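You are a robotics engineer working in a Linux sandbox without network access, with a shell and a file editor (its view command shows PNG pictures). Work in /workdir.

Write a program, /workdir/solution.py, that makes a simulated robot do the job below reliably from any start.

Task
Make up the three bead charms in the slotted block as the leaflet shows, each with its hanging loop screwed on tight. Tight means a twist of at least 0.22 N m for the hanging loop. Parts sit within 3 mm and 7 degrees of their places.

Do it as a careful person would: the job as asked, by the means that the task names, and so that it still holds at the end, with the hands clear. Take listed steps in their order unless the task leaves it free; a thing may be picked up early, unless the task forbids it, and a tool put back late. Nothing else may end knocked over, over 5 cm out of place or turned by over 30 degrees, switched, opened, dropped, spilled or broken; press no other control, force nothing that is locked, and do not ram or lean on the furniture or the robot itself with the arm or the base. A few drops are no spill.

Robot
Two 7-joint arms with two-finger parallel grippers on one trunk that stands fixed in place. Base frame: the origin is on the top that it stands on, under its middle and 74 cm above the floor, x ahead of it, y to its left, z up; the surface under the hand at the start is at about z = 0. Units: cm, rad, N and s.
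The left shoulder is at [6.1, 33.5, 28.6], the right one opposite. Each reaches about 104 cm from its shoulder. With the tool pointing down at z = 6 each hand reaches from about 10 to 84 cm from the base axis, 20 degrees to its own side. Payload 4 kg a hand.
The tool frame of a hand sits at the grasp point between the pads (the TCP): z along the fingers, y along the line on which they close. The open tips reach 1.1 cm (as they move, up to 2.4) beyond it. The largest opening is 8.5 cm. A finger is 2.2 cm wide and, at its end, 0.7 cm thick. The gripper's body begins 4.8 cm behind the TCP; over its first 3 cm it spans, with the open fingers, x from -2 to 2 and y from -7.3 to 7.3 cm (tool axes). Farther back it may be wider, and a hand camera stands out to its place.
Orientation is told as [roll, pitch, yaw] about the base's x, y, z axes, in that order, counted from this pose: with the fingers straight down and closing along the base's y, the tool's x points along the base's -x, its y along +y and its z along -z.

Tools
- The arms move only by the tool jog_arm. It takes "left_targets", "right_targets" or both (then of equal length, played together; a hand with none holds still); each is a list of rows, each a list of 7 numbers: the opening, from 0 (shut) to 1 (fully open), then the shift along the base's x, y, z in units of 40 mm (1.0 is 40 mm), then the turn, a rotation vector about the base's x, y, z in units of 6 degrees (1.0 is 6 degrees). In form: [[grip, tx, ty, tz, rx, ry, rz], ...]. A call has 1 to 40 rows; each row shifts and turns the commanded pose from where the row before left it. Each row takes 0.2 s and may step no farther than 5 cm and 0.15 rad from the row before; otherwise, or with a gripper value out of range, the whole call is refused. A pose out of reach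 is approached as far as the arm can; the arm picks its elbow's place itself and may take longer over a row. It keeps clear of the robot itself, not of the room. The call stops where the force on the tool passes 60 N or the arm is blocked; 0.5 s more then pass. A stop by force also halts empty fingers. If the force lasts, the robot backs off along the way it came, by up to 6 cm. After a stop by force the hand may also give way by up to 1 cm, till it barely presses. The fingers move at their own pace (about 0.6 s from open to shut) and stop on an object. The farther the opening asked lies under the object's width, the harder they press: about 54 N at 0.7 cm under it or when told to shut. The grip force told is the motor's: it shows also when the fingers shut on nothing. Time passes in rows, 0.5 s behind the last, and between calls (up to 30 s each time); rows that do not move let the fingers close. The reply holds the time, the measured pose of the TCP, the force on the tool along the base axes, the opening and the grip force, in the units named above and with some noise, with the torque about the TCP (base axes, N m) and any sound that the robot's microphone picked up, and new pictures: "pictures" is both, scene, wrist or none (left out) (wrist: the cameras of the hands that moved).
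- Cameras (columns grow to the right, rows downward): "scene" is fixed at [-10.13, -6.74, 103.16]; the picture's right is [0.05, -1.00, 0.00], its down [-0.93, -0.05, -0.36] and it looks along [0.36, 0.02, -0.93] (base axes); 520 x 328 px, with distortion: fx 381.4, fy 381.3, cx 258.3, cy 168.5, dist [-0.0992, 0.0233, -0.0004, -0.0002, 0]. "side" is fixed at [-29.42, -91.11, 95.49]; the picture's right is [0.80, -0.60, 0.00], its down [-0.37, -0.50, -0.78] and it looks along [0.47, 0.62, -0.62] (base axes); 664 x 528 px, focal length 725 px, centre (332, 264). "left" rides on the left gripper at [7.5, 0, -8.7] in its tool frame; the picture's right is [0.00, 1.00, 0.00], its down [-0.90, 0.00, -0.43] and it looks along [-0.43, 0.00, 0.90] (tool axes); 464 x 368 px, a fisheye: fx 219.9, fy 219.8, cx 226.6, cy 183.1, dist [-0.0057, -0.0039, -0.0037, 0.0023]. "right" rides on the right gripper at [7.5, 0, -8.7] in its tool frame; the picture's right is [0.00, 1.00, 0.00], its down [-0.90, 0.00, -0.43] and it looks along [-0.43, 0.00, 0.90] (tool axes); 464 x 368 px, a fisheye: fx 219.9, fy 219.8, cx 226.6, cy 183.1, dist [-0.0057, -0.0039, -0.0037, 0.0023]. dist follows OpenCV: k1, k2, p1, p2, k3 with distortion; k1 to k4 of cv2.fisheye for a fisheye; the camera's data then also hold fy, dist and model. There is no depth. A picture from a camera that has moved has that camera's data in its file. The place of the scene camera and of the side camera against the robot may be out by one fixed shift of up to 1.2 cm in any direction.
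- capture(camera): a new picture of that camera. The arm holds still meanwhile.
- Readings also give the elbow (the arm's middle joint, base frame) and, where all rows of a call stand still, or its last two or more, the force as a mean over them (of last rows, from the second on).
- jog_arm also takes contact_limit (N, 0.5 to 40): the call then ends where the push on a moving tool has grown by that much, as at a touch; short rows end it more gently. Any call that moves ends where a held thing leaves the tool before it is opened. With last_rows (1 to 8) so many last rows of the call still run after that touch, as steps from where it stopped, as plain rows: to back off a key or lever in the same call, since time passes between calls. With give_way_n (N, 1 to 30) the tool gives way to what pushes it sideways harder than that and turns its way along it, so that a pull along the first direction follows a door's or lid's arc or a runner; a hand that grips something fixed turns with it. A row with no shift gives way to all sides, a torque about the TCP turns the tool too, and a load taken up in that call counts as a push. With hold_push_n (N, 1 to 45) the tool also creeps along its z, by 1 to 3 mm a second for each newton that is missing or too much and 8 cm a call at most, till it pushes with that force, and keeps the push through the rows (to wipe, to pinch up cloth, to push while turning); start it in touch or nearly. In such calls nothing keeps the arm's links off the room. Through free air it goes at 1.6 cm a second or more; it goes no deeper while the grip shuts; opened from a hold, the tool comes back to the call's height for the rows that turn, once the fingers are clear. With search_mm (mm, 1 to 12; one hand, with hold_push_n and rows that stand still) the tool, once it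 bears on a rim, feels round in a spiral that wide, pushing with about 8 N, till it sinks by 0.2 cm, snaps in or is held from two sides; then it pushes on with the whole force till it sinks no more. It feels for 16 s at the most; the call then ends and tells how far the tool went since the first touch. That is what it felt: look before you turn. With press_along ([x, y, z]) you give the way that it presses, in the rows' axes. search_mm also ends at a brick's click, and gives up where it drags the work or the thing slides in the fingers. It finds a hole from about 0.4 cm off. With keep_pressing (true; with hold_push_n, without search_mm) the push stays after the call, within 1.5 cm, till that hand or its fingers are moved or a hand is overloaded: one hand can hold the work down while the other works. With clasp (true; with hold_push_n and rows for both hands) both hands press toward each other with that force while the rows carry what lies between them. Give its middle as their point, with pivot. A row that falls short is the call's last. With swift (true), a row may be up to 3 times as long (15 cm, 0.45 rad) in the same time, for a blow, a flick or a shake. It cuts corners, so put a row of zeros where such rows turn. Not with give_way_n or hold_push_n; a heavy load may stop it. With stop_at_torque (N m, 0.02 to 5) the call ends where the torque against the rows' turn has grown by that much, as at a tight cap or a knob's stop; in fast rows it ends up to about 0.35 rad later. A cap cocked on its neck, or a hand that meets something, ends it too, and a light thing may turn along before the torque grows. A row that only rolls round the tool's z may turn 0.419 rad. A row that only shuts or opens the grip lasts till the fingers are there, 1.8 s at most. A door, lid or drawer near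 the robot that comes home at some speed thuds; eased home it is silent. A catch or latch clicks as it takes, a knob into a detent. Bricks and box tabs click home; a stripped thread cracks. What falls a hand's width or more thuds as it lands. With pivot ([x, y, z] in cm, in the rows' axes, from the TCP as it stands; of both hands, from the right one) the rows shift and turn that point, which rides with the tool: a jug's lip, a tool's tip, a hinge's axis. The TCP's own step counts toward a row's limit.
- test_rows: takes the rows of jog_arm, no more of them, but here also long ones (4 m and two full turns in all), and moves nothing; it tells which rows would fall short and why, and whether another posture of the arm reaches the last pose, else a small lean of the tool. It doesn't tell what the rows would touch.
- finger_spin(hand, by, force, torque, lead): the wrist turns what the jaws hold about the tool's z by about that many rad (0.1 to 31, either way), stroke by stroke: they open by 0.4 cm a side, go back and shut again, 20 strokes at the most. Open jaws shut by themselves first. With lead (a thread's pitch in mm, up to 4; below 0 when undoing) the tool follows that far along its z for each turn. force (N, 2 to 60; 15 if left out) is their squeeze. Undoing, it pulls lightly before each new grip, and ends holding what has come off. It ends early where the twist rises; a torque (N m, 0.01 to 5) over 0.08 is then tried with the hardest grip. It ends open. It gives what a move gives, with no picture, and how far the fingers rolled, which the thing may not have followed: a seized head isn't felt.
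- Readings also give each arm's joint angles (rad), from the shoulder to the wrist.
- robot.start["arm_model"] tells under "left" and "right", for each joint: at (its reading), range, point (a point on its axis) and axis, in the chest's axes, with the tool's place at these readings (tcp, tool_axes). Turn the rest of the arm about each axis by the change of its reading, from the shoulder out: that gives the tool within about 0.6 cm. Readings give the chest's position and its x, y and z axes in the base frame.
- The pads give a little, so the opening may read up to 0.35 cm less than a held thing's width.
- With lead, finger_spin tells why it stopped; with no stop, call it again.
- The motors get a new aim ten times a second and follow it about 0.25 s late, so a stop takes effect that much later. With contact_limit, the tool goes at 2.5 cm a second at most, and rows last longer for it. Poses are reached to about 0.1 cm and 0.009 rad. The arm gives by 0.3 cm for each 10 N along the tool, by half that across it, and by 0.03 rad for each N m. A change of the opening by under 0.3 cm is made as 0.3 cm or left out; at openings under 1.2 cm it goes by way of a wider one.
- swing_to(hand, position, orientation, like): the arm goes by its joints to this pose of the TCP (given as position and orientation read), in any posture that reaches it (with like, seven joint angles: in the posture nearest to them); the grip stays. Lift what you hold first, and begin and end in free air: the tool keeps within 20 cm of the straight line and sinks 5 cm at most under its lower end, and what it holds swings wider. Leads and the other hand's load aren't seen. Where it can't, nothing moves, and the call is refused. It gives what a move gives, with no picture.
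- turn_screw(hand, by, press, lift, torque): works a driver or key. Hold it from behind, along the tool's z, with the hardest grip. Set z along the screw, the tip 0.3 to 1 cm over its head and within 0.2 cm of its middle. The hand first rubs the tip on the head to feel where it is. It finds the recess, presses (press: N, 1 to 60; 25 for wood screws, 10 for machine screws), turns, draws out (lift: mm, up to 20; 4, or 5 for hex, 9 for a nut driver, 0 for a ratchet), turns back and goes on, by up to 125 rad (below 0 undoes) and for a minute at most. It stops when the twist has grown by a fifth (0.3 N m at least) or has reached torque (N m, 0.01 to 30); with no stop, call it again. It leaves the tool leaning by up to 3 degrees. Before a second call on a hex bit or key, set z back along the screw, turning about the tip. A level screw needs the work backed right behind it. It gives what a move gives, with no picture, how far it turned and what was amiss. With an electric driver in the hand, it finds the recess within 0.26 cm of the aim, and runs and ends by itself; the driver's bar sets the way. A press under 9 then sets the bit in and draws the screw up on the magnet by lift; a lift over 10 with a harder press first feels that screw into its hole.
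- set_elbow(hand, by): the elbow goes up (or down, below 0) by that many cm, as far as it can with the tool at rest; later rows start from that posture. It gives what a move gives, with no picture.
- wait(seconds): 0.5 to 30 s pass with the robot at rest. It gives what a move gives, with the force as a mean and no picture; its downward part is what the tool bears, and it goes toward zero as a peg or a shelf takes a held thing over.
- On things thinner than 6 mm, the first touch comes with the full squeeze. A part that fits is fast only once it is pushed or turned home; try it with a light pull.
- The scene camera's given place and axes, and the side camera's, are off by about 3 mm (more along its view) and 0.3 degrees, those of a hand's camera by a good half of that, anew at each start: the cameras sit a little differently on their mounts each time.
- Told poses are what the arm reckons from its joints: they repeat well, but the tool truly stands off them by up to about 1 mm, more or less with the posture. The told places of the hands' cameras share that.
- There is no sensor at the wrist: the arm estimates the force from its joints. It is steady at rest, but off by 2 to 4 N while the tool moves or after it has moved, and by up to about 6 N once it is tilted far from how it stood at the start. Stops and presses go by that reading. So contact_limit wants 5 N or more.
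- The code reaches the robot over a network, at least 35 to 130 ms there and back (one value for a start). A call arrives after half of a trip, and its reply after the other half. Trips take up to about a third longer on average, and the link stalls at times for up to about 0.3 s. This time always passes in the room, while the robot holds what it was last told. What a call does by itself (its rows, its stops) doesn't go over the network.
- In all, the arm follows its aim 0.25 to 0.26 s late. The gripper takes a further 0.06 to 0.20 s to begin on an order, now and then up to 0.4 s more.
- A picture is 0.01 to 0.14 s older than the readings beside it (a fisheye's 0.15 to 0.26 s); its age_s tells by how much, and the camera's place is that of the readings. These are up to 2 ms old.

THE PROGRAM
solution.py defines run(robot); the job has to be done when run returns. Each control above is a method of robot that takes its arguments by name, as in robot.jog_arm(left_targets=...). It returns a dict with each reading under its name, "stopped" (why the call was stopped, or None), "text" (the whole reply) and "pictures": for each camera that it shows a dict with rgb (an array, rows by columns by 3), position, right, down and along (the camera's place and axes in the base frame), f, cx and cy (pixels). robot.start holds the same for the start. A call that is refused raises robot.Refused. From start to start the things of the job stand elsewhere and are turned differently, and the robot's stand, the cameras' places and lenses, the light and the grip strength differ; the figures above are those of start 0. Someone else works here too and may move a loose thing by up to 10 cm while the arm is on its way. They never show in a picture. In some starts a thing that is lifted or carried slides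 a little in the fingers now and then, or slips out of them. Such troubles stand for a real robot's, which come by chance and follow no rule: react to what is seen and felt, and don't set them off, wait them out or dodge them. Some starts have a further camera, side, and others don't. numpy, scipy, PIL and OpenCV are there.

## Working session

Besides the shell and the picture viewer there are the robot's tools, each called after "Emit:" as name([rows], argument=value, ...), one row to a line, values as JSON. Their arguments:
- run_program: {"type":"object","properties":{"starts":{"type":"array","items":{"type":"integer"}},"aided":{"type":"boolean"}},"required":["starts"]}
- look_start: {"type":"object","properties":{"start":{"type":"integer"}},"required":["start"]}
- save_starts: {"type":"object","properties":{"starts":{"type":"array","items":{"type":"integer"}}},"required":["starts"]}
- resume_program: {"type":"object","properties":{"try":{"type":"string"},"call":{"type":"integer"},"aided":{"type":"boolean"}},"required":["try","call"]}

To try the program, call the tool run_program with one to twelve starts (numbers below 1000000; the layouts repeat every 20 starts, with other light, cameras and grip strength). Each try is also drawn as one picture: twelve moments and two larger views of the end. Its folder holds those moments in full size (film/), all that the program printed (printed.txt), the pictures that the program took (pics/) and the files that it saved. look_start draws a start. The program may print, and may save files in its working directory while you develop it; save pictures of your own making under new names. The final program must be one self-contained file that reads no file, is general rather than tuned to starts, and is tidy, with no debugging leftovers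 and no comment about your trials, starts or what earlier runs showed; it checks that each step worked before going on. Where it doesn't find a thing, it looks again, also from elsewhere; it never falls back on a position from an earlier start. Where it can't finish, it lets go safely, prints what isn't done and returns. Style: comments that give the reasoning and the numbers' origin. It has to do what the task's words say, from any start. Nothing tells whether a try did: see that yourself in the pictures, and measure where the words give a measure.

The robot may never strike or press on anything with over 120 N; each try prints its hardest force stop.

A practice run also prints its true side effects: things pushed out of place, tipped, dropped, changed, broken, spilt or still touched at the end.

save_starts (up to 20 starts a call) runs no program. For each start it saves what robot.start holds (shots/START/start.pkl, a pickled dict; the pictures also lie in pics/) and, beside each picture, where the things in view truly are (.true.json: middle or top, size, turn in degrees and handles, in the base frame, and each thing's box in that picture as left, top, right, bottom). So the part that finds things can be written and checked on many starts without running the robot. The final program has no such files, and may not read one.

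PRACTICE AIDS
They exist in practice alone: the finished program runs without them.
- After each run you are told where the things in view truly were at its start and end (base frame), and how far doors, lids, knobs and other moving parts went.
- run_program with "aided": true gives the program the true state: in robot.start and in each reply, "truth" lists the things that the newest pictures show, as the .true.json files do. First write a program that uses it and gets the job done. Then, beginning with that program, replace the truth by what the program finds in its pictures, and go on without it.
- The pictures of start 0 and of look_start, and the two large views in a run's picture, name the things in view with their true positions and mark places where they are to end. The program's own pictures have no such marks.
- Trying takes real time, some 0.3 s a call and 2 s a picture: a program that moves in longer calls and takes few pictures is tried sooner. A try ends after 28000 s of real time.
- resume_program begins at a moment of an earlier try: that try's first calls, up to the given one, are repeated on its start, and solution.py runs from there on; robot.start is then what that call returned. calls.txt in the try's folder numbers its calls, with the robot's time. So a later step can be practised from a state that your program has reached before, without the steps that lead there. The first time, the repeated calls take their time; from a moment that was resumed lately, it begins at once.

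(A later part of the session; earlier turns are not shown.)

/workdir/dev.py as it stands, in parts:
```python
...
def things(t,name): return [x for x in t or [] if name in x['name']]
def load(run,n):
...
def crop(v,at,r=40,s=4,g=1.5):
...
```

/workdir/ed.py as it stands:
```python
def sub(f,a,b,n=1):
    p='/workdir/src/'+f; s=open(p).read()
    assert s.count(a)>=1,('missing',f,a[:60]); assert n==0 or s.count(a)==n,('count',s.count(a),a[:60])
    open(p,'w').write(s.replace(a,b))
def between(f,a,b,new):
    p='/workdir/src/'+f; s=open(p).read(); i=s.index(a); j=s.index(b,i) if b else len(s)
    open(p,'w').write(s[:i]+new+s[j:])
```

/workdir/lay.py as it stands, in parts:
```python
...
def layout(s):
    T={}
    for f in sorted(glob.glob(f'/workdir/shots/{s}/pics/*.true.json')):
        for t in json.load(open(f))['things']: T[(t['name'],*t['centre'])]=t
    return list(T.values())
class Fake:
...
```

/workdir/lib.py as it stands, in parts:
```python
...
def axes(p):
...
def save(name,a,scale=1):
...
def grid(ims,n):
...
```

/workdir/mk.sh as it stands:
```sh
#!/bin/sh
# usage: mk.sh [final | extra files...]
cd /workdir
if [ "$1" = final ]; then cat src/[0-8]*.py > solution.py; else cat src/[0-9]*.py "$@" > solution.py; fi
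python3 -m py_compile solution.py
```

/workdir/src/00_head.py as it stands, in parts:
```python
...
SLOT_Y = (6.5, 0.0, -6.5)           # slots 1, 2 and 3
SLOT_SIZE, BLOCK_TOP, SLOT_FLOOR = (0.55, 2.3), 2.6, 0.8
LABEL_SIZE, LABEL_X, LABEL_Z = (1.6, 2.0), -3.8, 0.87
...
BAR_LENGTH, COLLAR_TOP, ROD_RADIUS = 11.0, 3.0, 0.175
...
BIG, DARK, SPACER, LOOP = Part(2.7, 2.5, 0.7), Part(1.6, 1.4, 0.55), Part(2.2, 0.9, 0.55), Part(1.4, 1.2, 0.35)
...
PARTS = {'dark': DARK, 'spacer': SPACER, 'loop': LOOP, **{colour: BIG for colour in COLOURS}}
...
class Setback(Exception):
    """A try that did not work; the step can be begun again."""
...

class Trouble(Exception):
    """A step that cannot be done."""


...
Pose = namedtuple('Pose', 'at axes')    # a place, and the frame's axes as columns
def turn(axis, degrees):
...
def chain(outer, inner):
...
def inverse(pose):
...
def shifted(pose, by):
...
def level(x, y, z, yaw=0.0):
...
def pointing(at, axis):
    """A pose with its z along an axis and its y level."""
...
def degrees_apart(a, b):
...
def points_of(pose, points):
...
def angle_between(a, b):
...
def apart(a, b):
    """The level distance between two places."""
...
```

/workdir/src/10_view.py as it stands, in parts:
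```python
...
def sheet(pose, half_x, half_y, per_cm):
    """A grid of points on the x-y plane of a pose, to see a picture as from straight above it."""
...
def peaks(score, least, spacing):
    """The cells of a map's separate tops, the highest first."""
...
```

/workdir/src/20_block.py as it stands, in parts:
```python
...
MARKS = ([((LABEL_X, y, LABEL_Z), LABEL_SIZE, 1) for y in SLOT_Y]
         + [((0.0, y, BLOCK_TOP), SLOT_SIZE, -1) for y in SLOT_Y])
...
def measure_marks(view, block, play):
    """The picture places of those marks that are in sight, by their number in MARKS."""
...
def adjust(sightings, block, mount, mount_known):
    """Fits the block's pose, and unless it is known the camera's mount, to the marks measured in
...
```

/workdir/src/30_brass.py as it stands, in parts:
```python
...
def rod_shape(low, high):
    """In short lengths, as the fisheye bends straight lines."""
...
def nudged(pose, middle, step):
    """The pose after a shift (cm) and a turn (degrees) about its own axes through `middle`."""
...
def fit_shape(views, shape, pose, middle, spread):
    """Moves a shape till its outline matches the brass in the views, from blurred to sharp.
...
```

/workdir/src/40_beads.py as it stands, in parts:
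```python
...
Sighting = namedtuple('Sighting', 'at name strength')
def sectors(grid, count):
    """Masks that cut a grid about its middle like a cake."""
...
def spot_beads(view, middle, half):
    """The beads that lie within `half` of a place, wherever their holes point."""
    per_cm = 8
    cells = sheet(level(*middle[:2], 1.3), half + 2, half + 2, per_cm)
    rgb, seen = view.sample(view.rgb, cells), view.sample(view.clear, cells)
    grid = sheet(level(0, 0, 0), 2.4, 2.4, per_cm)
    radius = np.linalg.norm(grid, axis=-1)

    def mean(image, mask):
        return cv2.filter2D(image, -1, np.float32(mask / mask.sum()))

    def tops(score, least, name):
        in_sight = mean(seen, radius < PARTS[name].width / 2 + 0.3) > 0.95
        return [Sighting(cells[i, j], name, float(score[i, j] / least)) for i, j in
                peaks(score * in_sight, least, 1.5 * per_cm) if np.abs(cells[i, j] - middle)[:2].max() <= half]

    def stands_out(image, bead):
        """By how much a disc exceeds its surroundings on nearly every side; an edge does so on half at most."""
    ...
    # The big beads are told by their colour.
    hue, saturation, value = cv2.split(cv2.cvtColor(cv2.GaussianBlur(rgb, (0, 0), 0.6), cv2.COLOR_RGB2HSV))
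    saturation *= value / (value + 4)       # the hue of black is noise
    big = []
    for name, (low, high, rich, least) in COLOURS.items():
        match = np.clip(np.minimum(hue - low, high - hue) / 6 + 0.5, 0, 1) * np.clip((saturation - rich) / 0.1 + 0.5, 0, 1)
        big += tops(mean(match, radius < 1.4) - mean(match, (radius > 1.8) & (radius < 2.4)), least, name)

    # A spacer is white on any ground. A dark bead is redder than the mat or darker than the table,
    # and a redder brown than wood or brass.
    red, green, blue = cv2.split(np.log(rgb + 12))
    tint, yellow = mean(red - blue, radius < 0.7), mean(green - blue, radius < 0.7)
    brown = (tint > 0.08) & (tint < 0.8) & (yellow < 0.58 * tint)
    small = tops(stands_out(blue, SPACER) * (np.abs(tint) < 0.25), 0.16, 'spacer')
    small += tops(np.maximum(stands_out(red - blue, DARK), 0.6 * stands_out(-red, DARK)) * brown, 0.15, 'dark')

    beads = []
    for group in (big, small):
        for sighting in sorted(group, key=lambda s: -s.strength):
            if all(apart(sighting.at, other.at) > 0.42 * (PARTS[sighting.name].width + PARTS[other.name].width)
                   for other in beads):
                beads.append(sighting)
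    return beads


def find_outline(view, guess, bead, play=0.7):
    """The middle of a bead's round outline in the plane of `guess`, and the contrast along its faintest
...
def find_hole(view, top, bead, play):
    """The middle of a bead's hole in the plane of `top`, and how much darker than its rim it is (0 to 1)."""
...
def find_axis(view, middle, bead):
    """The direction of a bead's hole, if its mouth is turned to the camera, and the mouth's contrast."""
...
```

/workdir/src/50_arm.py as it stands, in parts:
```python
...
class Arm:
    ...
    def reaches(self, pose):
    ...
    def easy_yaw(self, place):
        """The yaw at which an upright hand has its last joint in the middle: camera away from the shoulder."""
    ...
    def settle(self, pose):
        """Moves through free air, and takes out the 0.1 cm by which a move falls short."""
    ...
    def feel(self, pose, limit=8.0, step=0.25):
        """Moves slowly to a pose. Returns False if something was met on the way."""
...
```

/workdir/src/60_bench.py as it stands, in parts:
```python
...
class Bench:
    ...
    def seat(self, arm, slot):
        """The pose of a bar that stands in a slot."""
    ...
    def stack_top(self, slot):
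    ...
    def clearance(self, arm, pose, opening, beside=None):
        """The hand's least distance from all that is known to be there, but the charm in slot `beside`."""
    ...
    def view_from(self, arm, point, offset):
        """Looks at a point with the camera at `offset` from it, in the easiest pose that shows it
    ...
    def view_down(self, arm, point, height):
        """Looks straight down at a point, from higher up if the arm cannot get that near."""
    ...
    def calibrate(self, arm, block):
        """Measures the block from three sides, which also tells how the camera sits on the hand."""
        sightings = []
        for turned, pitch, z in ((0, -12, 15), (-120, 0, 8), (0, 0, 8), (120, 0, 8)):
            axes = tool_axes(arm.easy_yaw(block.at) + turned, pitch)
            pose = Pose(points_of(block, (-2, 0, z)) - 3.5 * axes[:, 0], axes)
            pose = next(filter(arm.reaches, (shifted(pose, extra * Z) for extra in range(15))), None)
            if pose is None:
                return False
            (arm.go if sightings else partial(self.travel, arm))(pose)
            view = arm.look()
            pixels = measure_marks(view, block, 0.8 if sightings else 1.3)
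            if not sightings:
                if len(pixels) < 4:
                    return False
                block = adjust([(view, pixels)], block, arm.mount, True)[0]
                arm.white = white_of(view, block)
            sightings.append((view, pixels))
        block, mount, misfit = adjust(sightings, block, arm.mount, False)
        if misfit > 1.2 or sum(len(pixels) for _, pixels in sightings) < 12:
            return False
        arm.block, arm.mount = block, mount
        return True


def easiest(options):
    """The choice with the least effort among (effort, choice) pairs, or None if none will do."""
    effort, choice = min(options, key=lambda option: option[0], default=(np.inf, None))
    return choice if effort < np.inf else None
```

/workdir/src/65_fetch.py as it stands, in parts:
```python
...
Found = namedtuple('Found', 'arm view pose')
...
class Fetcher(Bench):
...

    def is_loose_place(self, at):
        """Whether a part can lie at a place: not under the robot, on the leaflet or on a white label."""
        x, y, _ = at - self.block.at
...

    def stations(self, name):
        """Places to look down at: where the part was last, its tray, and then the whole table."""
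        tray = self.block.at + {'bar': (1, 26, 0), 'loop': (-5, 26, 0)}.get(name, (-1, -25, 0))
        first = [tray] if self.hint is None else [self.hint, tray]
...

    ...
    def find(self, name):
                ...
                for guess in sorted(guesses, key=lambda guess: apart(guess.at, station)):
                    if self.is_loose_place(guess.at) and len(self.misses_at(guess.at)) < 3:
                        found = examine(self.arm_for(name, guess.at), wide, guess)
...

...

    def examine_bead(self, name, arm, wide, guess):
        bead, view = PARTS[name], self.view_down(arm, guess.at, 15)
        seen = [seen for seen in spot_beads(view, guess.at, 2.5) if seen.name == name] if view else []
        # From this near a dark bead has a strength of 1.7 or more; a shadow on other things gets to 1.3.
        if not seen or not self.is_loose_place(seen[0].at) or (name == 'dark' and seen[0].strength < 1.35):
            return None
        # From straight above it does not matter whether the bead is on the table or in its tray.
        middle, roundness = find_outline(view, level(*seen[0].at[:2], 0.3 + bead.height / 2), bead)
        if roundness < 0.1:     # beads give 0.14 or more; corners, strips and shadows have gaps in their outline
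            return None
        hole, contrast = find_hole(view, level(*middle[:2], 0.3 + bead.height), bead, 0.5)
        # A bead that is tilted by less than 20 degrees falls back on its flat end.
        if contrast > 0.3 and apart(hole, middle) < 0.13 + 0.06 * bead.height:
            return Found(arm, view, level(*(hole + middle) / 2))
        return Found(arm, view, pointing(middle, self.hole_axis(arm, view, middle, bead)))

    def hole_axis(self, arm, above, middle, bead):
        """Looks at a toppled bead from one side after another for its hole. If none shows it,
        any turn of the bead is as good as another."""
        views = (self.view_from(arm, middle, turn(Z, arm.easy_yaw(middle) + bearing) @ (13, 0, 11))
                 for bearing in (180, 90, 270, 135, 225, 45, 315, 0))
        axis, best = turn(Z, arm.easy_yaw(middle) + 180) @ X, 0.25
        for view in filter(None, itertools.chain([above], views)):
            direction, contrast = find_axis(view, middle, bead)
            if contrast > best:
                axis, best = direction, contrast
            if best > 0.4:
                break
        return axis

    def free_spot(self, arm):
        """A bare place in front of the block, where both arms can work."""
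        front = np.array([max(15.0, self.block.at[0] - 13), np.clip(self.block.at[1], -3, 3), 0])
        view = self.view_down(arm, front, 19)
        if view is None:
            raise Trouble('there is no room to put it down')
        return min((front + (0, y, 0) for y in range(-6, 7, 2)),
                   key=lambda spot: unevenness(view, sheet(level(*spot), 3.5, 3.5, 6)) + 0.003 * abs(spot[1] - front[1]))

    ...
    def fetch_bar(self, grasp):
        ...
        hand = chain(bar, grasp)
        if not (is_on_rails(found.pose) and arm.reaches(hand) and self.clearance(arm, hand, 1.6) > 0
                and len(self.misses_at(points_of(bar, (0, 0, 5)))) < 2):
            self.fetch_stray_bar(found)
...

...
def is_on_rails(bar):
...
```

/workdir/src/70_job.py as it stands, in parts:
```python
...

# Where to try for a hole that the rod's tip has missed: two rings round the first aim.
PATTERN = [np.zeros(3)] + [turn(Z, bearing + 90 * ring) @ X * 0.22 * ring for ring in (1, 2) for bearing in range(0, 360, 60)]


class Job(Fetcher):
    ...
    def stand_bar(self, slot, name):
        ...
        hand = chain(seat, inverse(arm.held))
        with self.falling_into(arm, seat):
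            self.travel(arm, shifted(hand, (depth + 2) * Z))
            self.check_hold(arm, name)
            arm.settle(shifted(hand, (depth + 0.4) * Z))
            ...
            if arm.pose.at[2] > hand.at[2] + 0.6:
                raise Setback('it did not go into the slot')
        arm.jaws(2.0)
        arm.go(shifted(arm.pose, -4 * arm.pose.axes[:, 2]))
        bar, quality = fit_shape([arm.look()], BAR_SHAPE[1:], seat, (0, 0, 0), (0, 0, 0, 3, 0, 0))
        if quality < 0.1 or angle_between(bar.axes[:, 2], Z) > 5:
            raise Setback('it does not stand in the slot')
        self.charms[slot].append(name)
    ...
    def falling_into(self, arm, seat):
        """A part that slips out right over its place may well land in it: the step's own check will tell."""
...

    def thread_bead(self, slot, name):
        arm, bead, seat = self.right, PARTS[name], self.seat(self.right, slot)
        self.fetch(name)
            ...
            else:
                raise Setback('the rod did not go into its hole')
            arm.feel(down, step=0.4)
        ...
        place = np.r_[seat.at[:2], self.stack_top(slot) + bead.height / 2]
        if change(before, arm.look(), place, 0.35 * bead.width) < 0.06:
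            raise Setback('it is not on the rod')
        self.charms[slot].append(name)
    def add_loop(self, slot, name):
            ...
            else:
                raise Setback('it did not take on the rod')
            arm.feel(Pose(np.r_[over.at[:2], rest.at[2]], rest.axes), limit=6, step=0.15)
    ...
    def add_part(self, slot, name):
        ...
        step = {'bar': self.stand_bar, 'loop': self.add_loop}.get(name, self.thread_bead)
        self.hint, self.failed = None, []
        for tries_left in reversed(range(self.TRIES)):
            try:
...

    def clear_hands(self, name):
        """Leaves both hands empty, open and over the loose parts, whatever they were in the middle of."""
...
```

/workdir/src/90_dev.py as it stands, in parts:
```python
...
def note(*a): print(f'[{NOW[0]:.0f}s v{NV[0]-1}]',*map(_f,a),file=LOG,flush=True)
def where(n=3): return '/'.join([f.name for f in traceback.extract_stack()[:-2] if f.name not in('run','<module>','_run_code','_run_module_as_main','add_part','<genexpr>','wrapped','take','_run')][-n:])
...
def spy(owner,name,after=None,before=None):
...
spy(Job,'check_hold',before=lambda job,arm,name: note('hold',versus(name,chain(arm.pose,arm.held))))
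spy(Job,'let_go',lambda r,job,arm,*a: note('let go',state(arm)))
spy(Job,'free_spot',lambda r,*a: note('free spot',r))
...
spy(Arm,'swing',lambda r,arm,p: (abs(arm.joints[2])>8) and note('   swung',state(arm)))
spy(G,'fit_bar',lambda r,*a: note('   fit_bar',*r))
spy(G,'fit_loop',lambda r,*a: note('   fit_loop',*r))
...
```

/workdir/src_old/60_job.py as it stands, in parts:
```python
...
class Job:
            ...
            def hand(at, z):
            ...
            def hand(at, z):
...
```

```bash
cd /workdir && cat > /tmp/e.py <<'EOF'
import sys; sys.path.insert(0,'/workdir')
from ed import *
# dark beads
between('40_beads.py',"    # A spacer is white on any ground.","    beads = []\n",'''    # A spacer is white on any ground. A dark bead is browner than the mat, and has less green
    # in its brown than the table, the rails and the brass have; shadows change neither.
    red, green, blue = cv2.split(np.log(rgb + 12))
    tint, ruddy = mean(red - blue, radius < 0.7), (red + blue) / 2 - green
    around = np.sort([mean(ruddy, (radius > 1.0) & (radius < 1.6) & sector) for sector in sectors(grid, 8)], axis=0)
    ruddy = mean(ruddy, radius < 0.7)
    brown = (tint > 0.08) & (tint < 0.6) & (ruddy > 0.025)
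    small = tops(stands_out(blue, SPACER) * (np.abs(tint) < 0.25), 0.16, 'spacer')
    small += tops(np.maximum(stands_out(red - blue, DARK) / 0.15, (ruddy - around[4:7].mean(0)) / 0.022) * brown, 1, 'dark')

''')
between('65_fetch.py',"    def examine_bead(","    def free_spot(",'''    def examine_bead(self, name, arm, wide, guess):
        bead, view = PARTS[name], self.view_down(arm, guess.at, 15)
        seen = [seen.at for seen in spot_beads(view, guess.at, 2.5) if seen.name == name] if view else []
        if not seen or not self.is_loose_place(seen[0], name):
            return None
        # From straight above it does not matter whether the bead is on the table or in its tray.
        rough = level(*seen[0][:2], 0.3 + bead.height / 2)
        middle, roundness = find_outline(view, rough, bead)
        doubt = 0.0
        if roundness < 0.1 or (name == 'dark' and apart(middle, rough.at) > 0.35):
            # Beads give 0.14 or more; corners and strips have gaps in their outline. Only a dark bead
            # on wood merges with its shadow: its colour places it to 0.35 cm, and its hole has to prove it.
            if name != 'dark':
                return None
            middle, doubt = rough.at, 0.35
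        hole, contrast = find_hole(view, level(*middle[:2], 0.3 + bead.height), bead, 0.6)
        # A bead that is tilted by less than 20 degrees falls back on its flat end.
        if contrast > 0.3 + doubt / 2 and apart(hole, middle) < 0.13 + 0.06 * bead.height + doubt:
            return Found(arm, view, level(*(hole if doubt else (hole + middle) / 2)))
        axis, contrast = self.hole_axis(arm, view, middle, bead)
        return None if doubt and contrast < 0.3 else Found(arm, view, pointing(middle, axis))

    def hole_axis(self, arm, above, middle, bead):
        """Looks at a toppled bead from one side after another for its hole, and returns its direction
        and contrast. If no side shows it, any turn of the bead is as good as another."""
        views = (self.view_from(arm, middle, turn(Z, arm.easy_yaw(middle) + bearing) @ (13, 0, 11))
                 for bearing in (180, 90, 270, 135, 225, 45, 315, 0))
        axis, best = turn(Z, arm.easy_yaw(middle) + 180) @ X, 0.25
        for view in filter(None, itertools.chain([above], views)):
            direction, contrast = find_axis(view, middle, bead)
            if contrast > best:
                axis, best = direction, contrast
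            if best > 0.4:
                break
        return axis, best

''')
between('65_fetch.py',"    def is_loose_place(","    def stations(",'''    def is_loose_place(self, at, name=None):
        """Whether a part can lie at a place: not under the robot or on the leaflet. The white labels
        would pass for spacers, and the block's wood for a dark bead."""
        x, y, _ = points_of(inverse(self.block), at)
        if name == 'dark' and -3.5 < x < 2.5 and abs(y) < 10.5:
            return False
        return (at[0] > 8 and not (x > 10.5 and -46 < y < 6) and x < 36
                and all(apart((x, y), place) > 1.2 for place, _, _ in MARKS[:3]))

''')
sub('65_fetch.py',"if self.is_loose_place(guess.at) and len","if self.is_loose_place(guess.at, name) and len")
sub('65_fetch.py',"""        tray = self.block.at + {'bar': (1, 26, 0),""","""        # The outermost bar comes first: the hand slants most for slot 1, and to the leaflet's side.
        tray = self.block.at + {'bar': (1, 30, 0),""")
sub('65_fetch.py',"""        if not (is_on_rails(found.pose) and arm.reaches(hand) and self.clearance(arm, hand, 1.6) > 0
""","""        # Half a cm of the hand's boxes is air here: with the jaws nearly shut its links are drawn in.
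        if not (is_on_rails(found.pose) and arm.reaches(hand) and self.clearance(arm, hand, 1.6) > -0.5
""")
# lean
sub('70_job.py',"""# Where to try for a hole that the rod's tip has missed: two rings round the first aim.
PATTERN = [np.zeros(3)] + [turn(Z, bearing + 90 * ring) @ X * 0.22 * ring for ring in (1, 2) for bearing in range(0, 360, 60)]
""","""# Where to try for a hole that the rod's tip has missed: two rings round the first aim, and then
# as far as the slot lets a bar lean.
PATTERN = ([np.zeros(3)] + [turn(Z, bearing + 90 * ring) @ X * 0.22 * ring for ring in (1, 2) for bearing in range(0, 360, 60)]
           + [0.66 * X, -0.66 * X])
""")
sub('70_job.py',"""                raise Setback('it did not go into the slot')
""","""                raise Setback('it did not go into the slot')
            if apart(arm.pose.at, hand.at) > 0.08:      # a bar stays as askew as it is left
                arm.feel(Pose(np.r_[hand.at[:2], arm.pose.at[2]], hand.axes), step=0.1)
""")
sub('70_job.py',"""    def thread_bead(self, slot, name):
""","""    def lean(self, view, seat, slot):
        \"\"\"How far a rod's tip is off its place. The slot has 3.5 degrees of play, across the paddle only.
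        The view tells it to 0.2 cm, so less than that is taken as none.\"\"\"
        rod, pivot = rod_shape(self.stack_top(slot) - SLOT_FLOOR + 0.3, BAR_LENGTH), 0.9 * Z
        fits = [fit_shape([view], rod, nudged(seat, pivot, np.array([0, 0, 0, 0, start, 0])), pivot, (0, 0, 0, 0, 3, 0))
                for start in (0, -3, 3)]
        bar, quality = max(fits, key=lambda fit: fit[1] - 0.02 * angle_between(fit[0].axes[:, 2], Z))
        off = (points_of(bar, BAR_LENGTH * Z) - seat.at) * (1, 1, 0)
        return off * (quality > 0.4 and 0.2 < np.linalg.norm(off) < 1.0)

    def thread_bead(self, slot, name):
""")
sub('70_job.py',"""        with self.falling_into(arm, seat):
            for offset in PATTERN:
                arm.settle(shifted(over, offset + Z * min(0.9, arm.pose.at[2] + 0.4 - over.at[2])))""","""        with self.falling_into(arm, seat):
            for offset in self.lean(before, seat, slot) + PATTERN:
                arm.settle(shifted(over, offset + Z * min(0.9, arm.pose.at[2] + 0.4 - over.at[2])))""")
sub('70_job.py',"0.35 * bead.width) < 0.06:","0.35 * bead.width) < 0.14:      # a bead makes 0.18 or more, shadows 0.1")
sub('90_dev.py',"spy(Job,'let_go'","spy(Job,'lean',lambda r,*a: np.any(r) and note('LEAN',r))\nspy(Job,'let_go'")
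EOF
python3 /tmp/e.py && ./mk.sh && cat > t38.py <<'EOF'
from lay import *
import os
J=Job(Fake(0))
rows=[]
for run in ('024_start5','025_start1','025_start3','026_start0','026_start1','026_start3','026_start6','026_start8','026_start10'):
    for f in sorted(glob.glob(f'runs/{run}/v*.pkl')):
        p=pickle.load(open(f,'rb')); cam=chain(Pose(*p['hand']),Pose(*p['mount'])).at
        if 'view_down' not in p['who'] or not p['block'] or p['open']<1.5 or 'free_spot' in p['who']: continue
        v=load(run,int(f[-7:-4])); J.block=v.block
        T=[t for t in things(v.truth,'dark') if t['centre'][2]<3]
        if cam[2]>21 and 'examine_bead' not in p['who']:
            if run!='026_start8' and int(f[-7:-4])%3: continue
            S_=[s for s in spot_beads(v,cam*(1,1,0),14) if s.name=='dark' and J.is_loose_place(s.at,'dark')]
            fa=[(*s.at[:2].round().astype(int).tolist(),round(s.strength,1)) for s in S_ if not any(apart(s.at,t['centre'])<1 for t in T)]
            mi=[t['centre'] for t in T if np.abs(t['centre']-cam)[:2].max()<13.5 and not any(apart(s.at,t['centre'])<1 for s in S_)]
            if fa or mi: print(run,f[-7:-4],'false',fa,'miss',mi)
        else:
            J.view_down=lambda *a: v; J.view_from=lambda *a: None
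            t=[t for t in T if apart(t['centre'],cam)<2.4]
            r=J.examine_bead('dark',J.right,None,level(*cam[:2],1.3))
            if t or r:
                e=r and t and apart(r.pose.at,t[0]['centre'])
                if not(t and r and e<.15 and r.pose.axes[2,2]>.99): print('CLOSE',run,f[-7:-4],t and (t[0]['centre'],t[0]['tilt']),r and (r.pose.at,r.pose.axes[2,2]),e)
EOF
timeout 570 python3 t38.py
```

```text
024_start5 024 false [(34, -16, 1.0)] miss [[33.1, -31.1, 1.2]]
024_start5 030 false [] miss [[33.1, -31.1, 1.2]]
025_start1 117 false [(30, 4, 1.5)] miss []
025_start3 039 false [(36, -35, 1.4)] miss []
CLOSE 025_start3 042 [] (array([ 37.12, -32.92,   1.  ]), np.float64(0.2265564389953686)) []
025_start3 117 false [(36, -35, 1.2)] miss []
025_start3 219 false [(40, -7, 1.0)] miss []
025_start3 225 false [(41, -2, 1.3), (40, 1, 1.2)] miss []
025_start3 483 false [(31, 4, 1.3)] miss []
026_start8 010 false [(27, 30, 1.3)] miss []
026_start8 013 false [(27, 30, 1.2)] miss []
026_start8 024 false [(27, 42, 1.4)] miss []
026_start8 041 false [(18, -21, 2.6)] miss [[30.9, -23.0, 1.2]]
026_start8 070 false [(27, 30, 1.2)] miss []
026_start8 076 false [(27, 30, 1.0)] miss []
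026_start8 095 false [(35, -7, 1.3)] miss []
026_start8 098 false [(24, -8, 1.4)] miss []
026_start8 100 false [(24, -8, 1.9)] miss []
026_start8 128 false [(17, -22, 1.1)] miss []
026_start8 130 false [(19, -23, 1.8)] miss []
026_start8 133 false [(35, -8, 1.2), (24, -8, 1.2)] miss []
026_start8 137 false [(24, -9, 1.4)] miss []
026_start10 024 false [(24, -43, 2.7)] miss []
026_start10 036 false [(25, -43, 1.5)] miss []
026_start10 048 false [(32, -44, 1.1)] miss []
026_start10 060 false [(37, -26, 1.5)] miss []
```

```bash
cd /workdir && cat > t39.py <<'EOF'
from dev import *
ims=[]
for run,n,at in (('025_start3',42,(37.1,-32.9)),('026_start10',24,(24,-43)),('026_start8',41,(18,-21)),('026_start8',41,(30.9,-23)),('024_start5',24,(33.1,-31.1)),('026_start8',100,(24,-8)),('026_start10',60,(37,-26))):
    v=load(run,n); im=crop(v,(*at,1.2),r=28,s=3); cv2.circle(im,(84,84),3,(0,255,0),1); ims.append(im)
save('a',grid(ims,7))
EOF
python3 t39.py
```

```text
(no output)
```

View /workdir/v/a.png

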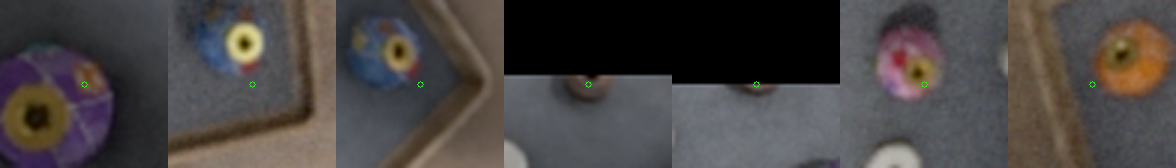

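```bash
cd /workdir && cat > /tmp/e.py <<'EOF'
import sys; sys.path.insert(0,'/workdir')
from ed import *
sub('40_beads.py',"cells = sheet(level(*middle[:2], 1.3), half + 2, half + 2, per_cm)","cells = sheet(level(*middle[:2], 1.3), half + 4, half + 4, per_cm)")
sub('40_beads.py',"""        return [Sighting(cells[i, j], name, float(score[i, j] / least)) for i, j in
                peaks(score * in_sight, least, 1.5 * per_cm) if np.abs(cells[i, j] - middle)[:2].max() <= half]
""","""        return [Sighting(cells[i, j], name, float(score[i, j] / least))
                for i, j in peaks(score * in_sight, least, 1.5 * per_cm)]
""")
sub('40_beads.py',"""    beads = []
""","""    beads = []      # the big ones come first, as their flecks would pass for small ones
""")
sub('40_beads.py',"    return beads\n","    return [bead for bead in beads if np.abs(bead.at - middle)[:2].max() <= half]\n")
EOF
python3 /tmp/e.py && ./mk.sh && cat > t40.py <<'EOF'
from lay import *
import os
# things seen at rest on the table at a place where nothing of that kind lay at the start
for d in sorted(glob.glob('runs/02[4-6]_*')):
    s=int(d.split('start')[1]); T0=layout(s); seen=[]
    for f in sorted(glob.glob(d+'/v*.pkl')):
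        p=pickle.load(open(f,'rb'))
        for t in p['truth'] or []:
            c=np.array(t['centre'])
            if c[2]<2.6 and 'loop' not in t['name'] and not any(t['name']==u['name'] and apart(c,u['centre'])<.8 for u in T0+seen):
                seen.append(t)
                if len(seen)<3: print(d[5:],f[-7:-4],p['who'][-3:],t['name'],c,t['tilt'])
EOF
python3 t40.py
```

```text
024_start0 032 ['find_bead', 'view_down', 'view_from'] dark wooden bead [ 40.6 -57.9   0.7] 0
024_start0 043 ['find_bead', 'view_down', 'view_from'] confetti bead [ 37.2 -59.2   1.3] 138
024_start2 069 ['attempt', 'thread_bead', 'pick_bead'] confetti bead [ 42.9 -17.3   1.7] 0
024_start6 029 ['find_bead', 'view_down', 'view_from'] confetti bead [ 31.9 -31.1   1.9] 116
025_start1 085 ['find', 'view_down', 'view_from'] spacer disc [19.5  0.8  0.5] 0
025_start3 465 ['find', 'view_down', 'view_from'] confetti bead [30.4  5.   1.4] 68
025_start3 479 ['find', 'view_down', 'view_from'] confetti bead [31.6  5.3  1.3] 65
026_start0 039 ['find', 'view_down', 'view_from'] confetti bead [ 25.1 -21.2   1.8] 0
026_start1 029 ['examine_bead', 'view_down', 'view_from'] confetti bead [ 31.4 -32.5   1.8] 0
026_start1 031 ['thread_bead'] dark wooden bead [44.1 -1.9  0.8] 90
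026_start10 037 ['examine_bead', 'view_down', 'view_from'] confetti bead [ 31.4 -32.3   1.8] 0
026_start3 054 ['thread_bead', 'check_hold'] confetti bead [ 36.5 -25.7   1.9] 100
026_start3 081 ['find', 'view_down', 'view_from'] confetti bead [24.5  5.1  1.3] 138
026_start8 087 ['find', 'view_down', 'view_from'] dark wooden bead [14.9  7.   0.7] 0
026_start8 128 ['find', 'view_down', 'view_from'] charm bar [29.2 30.6  2.2] 90
```

```bash
cd /workdir && cat > t41.py <<'EOF'
from lay import *
for run,at in (('024_start2',(42.9,-17.3)),('026_start0',(25.1,-21.2)),('026_start1',(31.4,-32.5)),('026_start10',(31.4,-32.3))):
    s=int(run.split('start')[1]); T0=layout(s); prev=None
    print(run,'start',[t['centre'][:2] for t in T0 if 'conf' in t['name']])
    for f in sorted(glob.glob(f'runs/{run}/v*.pkl')):
        p=pickle.load(open(f,'rb'))
        n=[t['centre'] for t in p['truth'] or [] if 'conf' in t['name'] and apart(t['centre'],at)<5 and t['centre'][2]<3]
        if n and n!=prev: print('  ',f[-7:-4],p['who'][-3:],n); prev=n
EOF
python3 t41.py | cut -c1-200; grep -A8 -B8 'v39\]' runs/026_start0/log.txt | cut -c1-170 | head -24
```

```text
024_start2 start [[31.2, -17.8], [31.2, -32.2], [42.2, -22.6], [36.7, -32.2], [36.7, -27.4], [42.2, -17.8]]
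   000 ['_run_module_as_main', '_run_code', 'find_block'] [[42.2, -17.8, 1.8]]
   065 ['attempt', 'thread_bead', 'pick_bead'] [[42.6, -17.7, 1.8]]
   069 ['attempt', 'thread_bead', 'pick_bead'] [[42.9, -17.3, 1.7]]
   070 ['_run_code', 'attempt', 'thread_bead'] [[42.9, -17.3, 1.8]]
   073 ['attempt', 'thread_bead', 'pick_bead'] [[42.8, -17.3, 1.8]]
026_start0 start [[21.2, -17.8], [21.2, -32.2], [32.2, -22.6], [26.7, -32.2], [26.7, -27.4], [32.2, -17.8]]
   039 ['find', 'view_down', 'view_from'] [[25.1, -21.2, 1.8]]
026_start1 start [[26.2, -27.8], [26.2, -42.2], [37.2, -32.6], [31.7, -42.2], [31.7, -37.4], [37.2, -27.8]]
   000 ['find_block'] [[31.7, -37.4, 1.8]]
   029 ['examine_bead', 'view_down', 'view_from'] [[31.4, -32.5, 1.8], [31.7, -37.4, 1.8]]
   038 ['thread_bead', 'check_hold'] [[31.7, -37.4, 1.8]]
026_start10 start [[26.2, -27.8], [26.2, -42.2], [37.2, -32.6], [31.7, -42.2], [31.7, -37.4], [37.2, -27.8]]
   037 ['examine_bead', 'view_down', 'view_from'] [[31.4, -32.3, 1.8]]
[455s v38]    round 0.26
[455s v38]    hole examine_bead [-0.08  0.05  0.  ] 0.56
[455s v38] found pink <[ 21.15 -17.77   2.17] z[0.0, 0.0, 1.0] h0> true-est [ 0.05 -0.03 -0.37] tilt 0 yaw -180.0
[465s v38]    swung r [ 20.99 -18.03  19.98] [-130.   -9.   -0.] q[ 36   3 -10 127   1  59   3] F[ 1.8 -0.2 -0.9] o3.63
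[472s v38]    ! fetch/feel/send r [ 20.95 -17.95   2.92] [-130.   -9.    0.] q[ 42  31  -5 141  11  17  -7] F[-0.3 -0.4  0.8] o3.63 stopped in row 13 (right hand): CONTAC
[473s v38]    ! fetch/feel/send r [ 20.96 -17.95   2.92] [-130.   -9.    0.] q[ 42  31  -5 141  11  17  -7] F[-0.5 -0.3  0.2] o3.63 stopped in row 2 (right hand): CONTACT
[478s v38]    shut fetch/lift 0.00
[479s v38] !!! Setback thread_bead/fetch/lift the jaws did not get it
[484s v39] look fetch/find/view_down/view_from r [ 24.8  -31.28  15.22] [-105.    0.    0.] q[ 10  -1   5 142   0  39  70] F[ 1.5  1.3 -2.7] o3.59
[484s v39]    beads [('purple', 27, -32, 3.0), ('teal', 27, -27, 3.0), ('blue', 21, -32, 2.9), ('pink', 25, -21, 2.2), ('orange', 32, -18, 1.5), ('yellow', 32, -23, 1.3),
[491s v40] look find/examine_bead/view_down/view_from r [ 30.14 -26.37   6.21] [-45.  -0.   0.] q[ 16  23   0 141   1  16 119] F[ 0.4 -2.3 -0.4] o3.59
[491s v40]    beads [('pink', 25, -21, 2.4)]
[491s v40]    round 0.27
[491s v40]    hole examine_bead [-0.12  0.08  0.  ] 0.53
[491s v40] found pink <[ 25.   -21.13   2.17] z[0.0, 0.0, 1.0] h0> true-est [ 0.1  -0.07 -0.37] tilt 0 yaw 179.0
[501s v40]    swung r [ 24.73 -21.22  20.  ] [-150.   -6.    0.] q[ 24   2  -8 128   0  57  -2] F[ 2.2 -1.6 -2. ] o3.59
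[507s v40]    ! fetch/feel/send r [ 24.67 -21.33   2.87] [-150.   -6.    0.] q[ 29  31  -4 142   7  13  -9] F[ 0.4 -0.2  1.3] o3.59 stopped in row 13 (right hand): CONTAC
[508s v40]    ! fetch/feel/send r [ 24.68 -21.33   2.87] [-150.   -6.    0.] q[ 29  31  -4 142   7  13  -9] F[-0.2 -0.8  1. ] o3.59 stopped in row 2 (right hand): CONTACT
```

```bash
cd /workdir && cat > /tmp/e.py <<'EOF'
import sys; sys.path.insert(0,'/workdir')
from ed import *
sub('00_head.py','''class Trouble(Exception):''','''class Astray(Setback):
    """A part was not taken by its place, which may therefore not be where it was."""


class Trouble(Exception):''')
sub('60_bench.py','''        arm.block, arm.mount = block, mount
        return True
''','''        arm.block, arm.mount = block, mount
        return True

    def follow_block(self):
        """Measures the block again, as it stands loose. One view is good to 0.2 cm, so less is left alone."""
        view = self.view_down(self.left, points_of(self.block, LABEL_X * X), 19)
        pixels = measure_marks(view, self.block, 1.3) if view else {}
        if len(pixels) >= 3:
            block, _, misfit = adjust([(view, pixels)], self.block, self.left.mount, True)
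            if misfit < 1.2 and max(apart(points_of(block, y * Y), points_of(self.block, y * Y)) for y in SLOT_Y) > 0.2:
                self.right.block = chain(chain(block, inverse(self.block)), self.right.block)
                self.left.block = self.block = block
''')
for t in ("'it did not go into the slot'","'it does not stand in the slot'","'the rod did not go into its hole'","'it did not take on the rod'"):
    sub('70_job.py',f"Setback({t})",f"Astray({t})")
sub('70_job.py',"Setback('it is not on the rod')","Astray('it is not on the rod')",2)
between('70_job.py',"        self.hint, self.failed = None, []\n        for tries_left","    def clear_hands",'''        self.hint, self.failed, setback = None, [], None
        for _ in range(self.TRIES):
            try:
                if isinstance(setback, Astray):
                    self.follow_block()
                return step(slot, name)
            except (Setback, self.robot.Refused) as failure:
                setback = failure
            finally:
                self.clear_hands(name)
        raise Trouble(setback)

''')
sub('90_dev.py',"spy(G,'fit_bar'","spy(G,'adjust',lambda r,s,b,*a: 'follow' in where(2) and note('FOLLOW',len(s[0][1]),r[0].at-b.at,degrees_apart(r[0],b),r[2]))\nspy(G,'fit_bar'")
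EOF
python3 /tmp/e.py && cat > ex/follow.py <<'EOF'
spy(Job,'add_part',lambda r,job,slot,name: name in('dark','loop') and slot==2 and job.follow_block())
EOF
./mk.sh ex/follow.py
```

```text
(no output)
```

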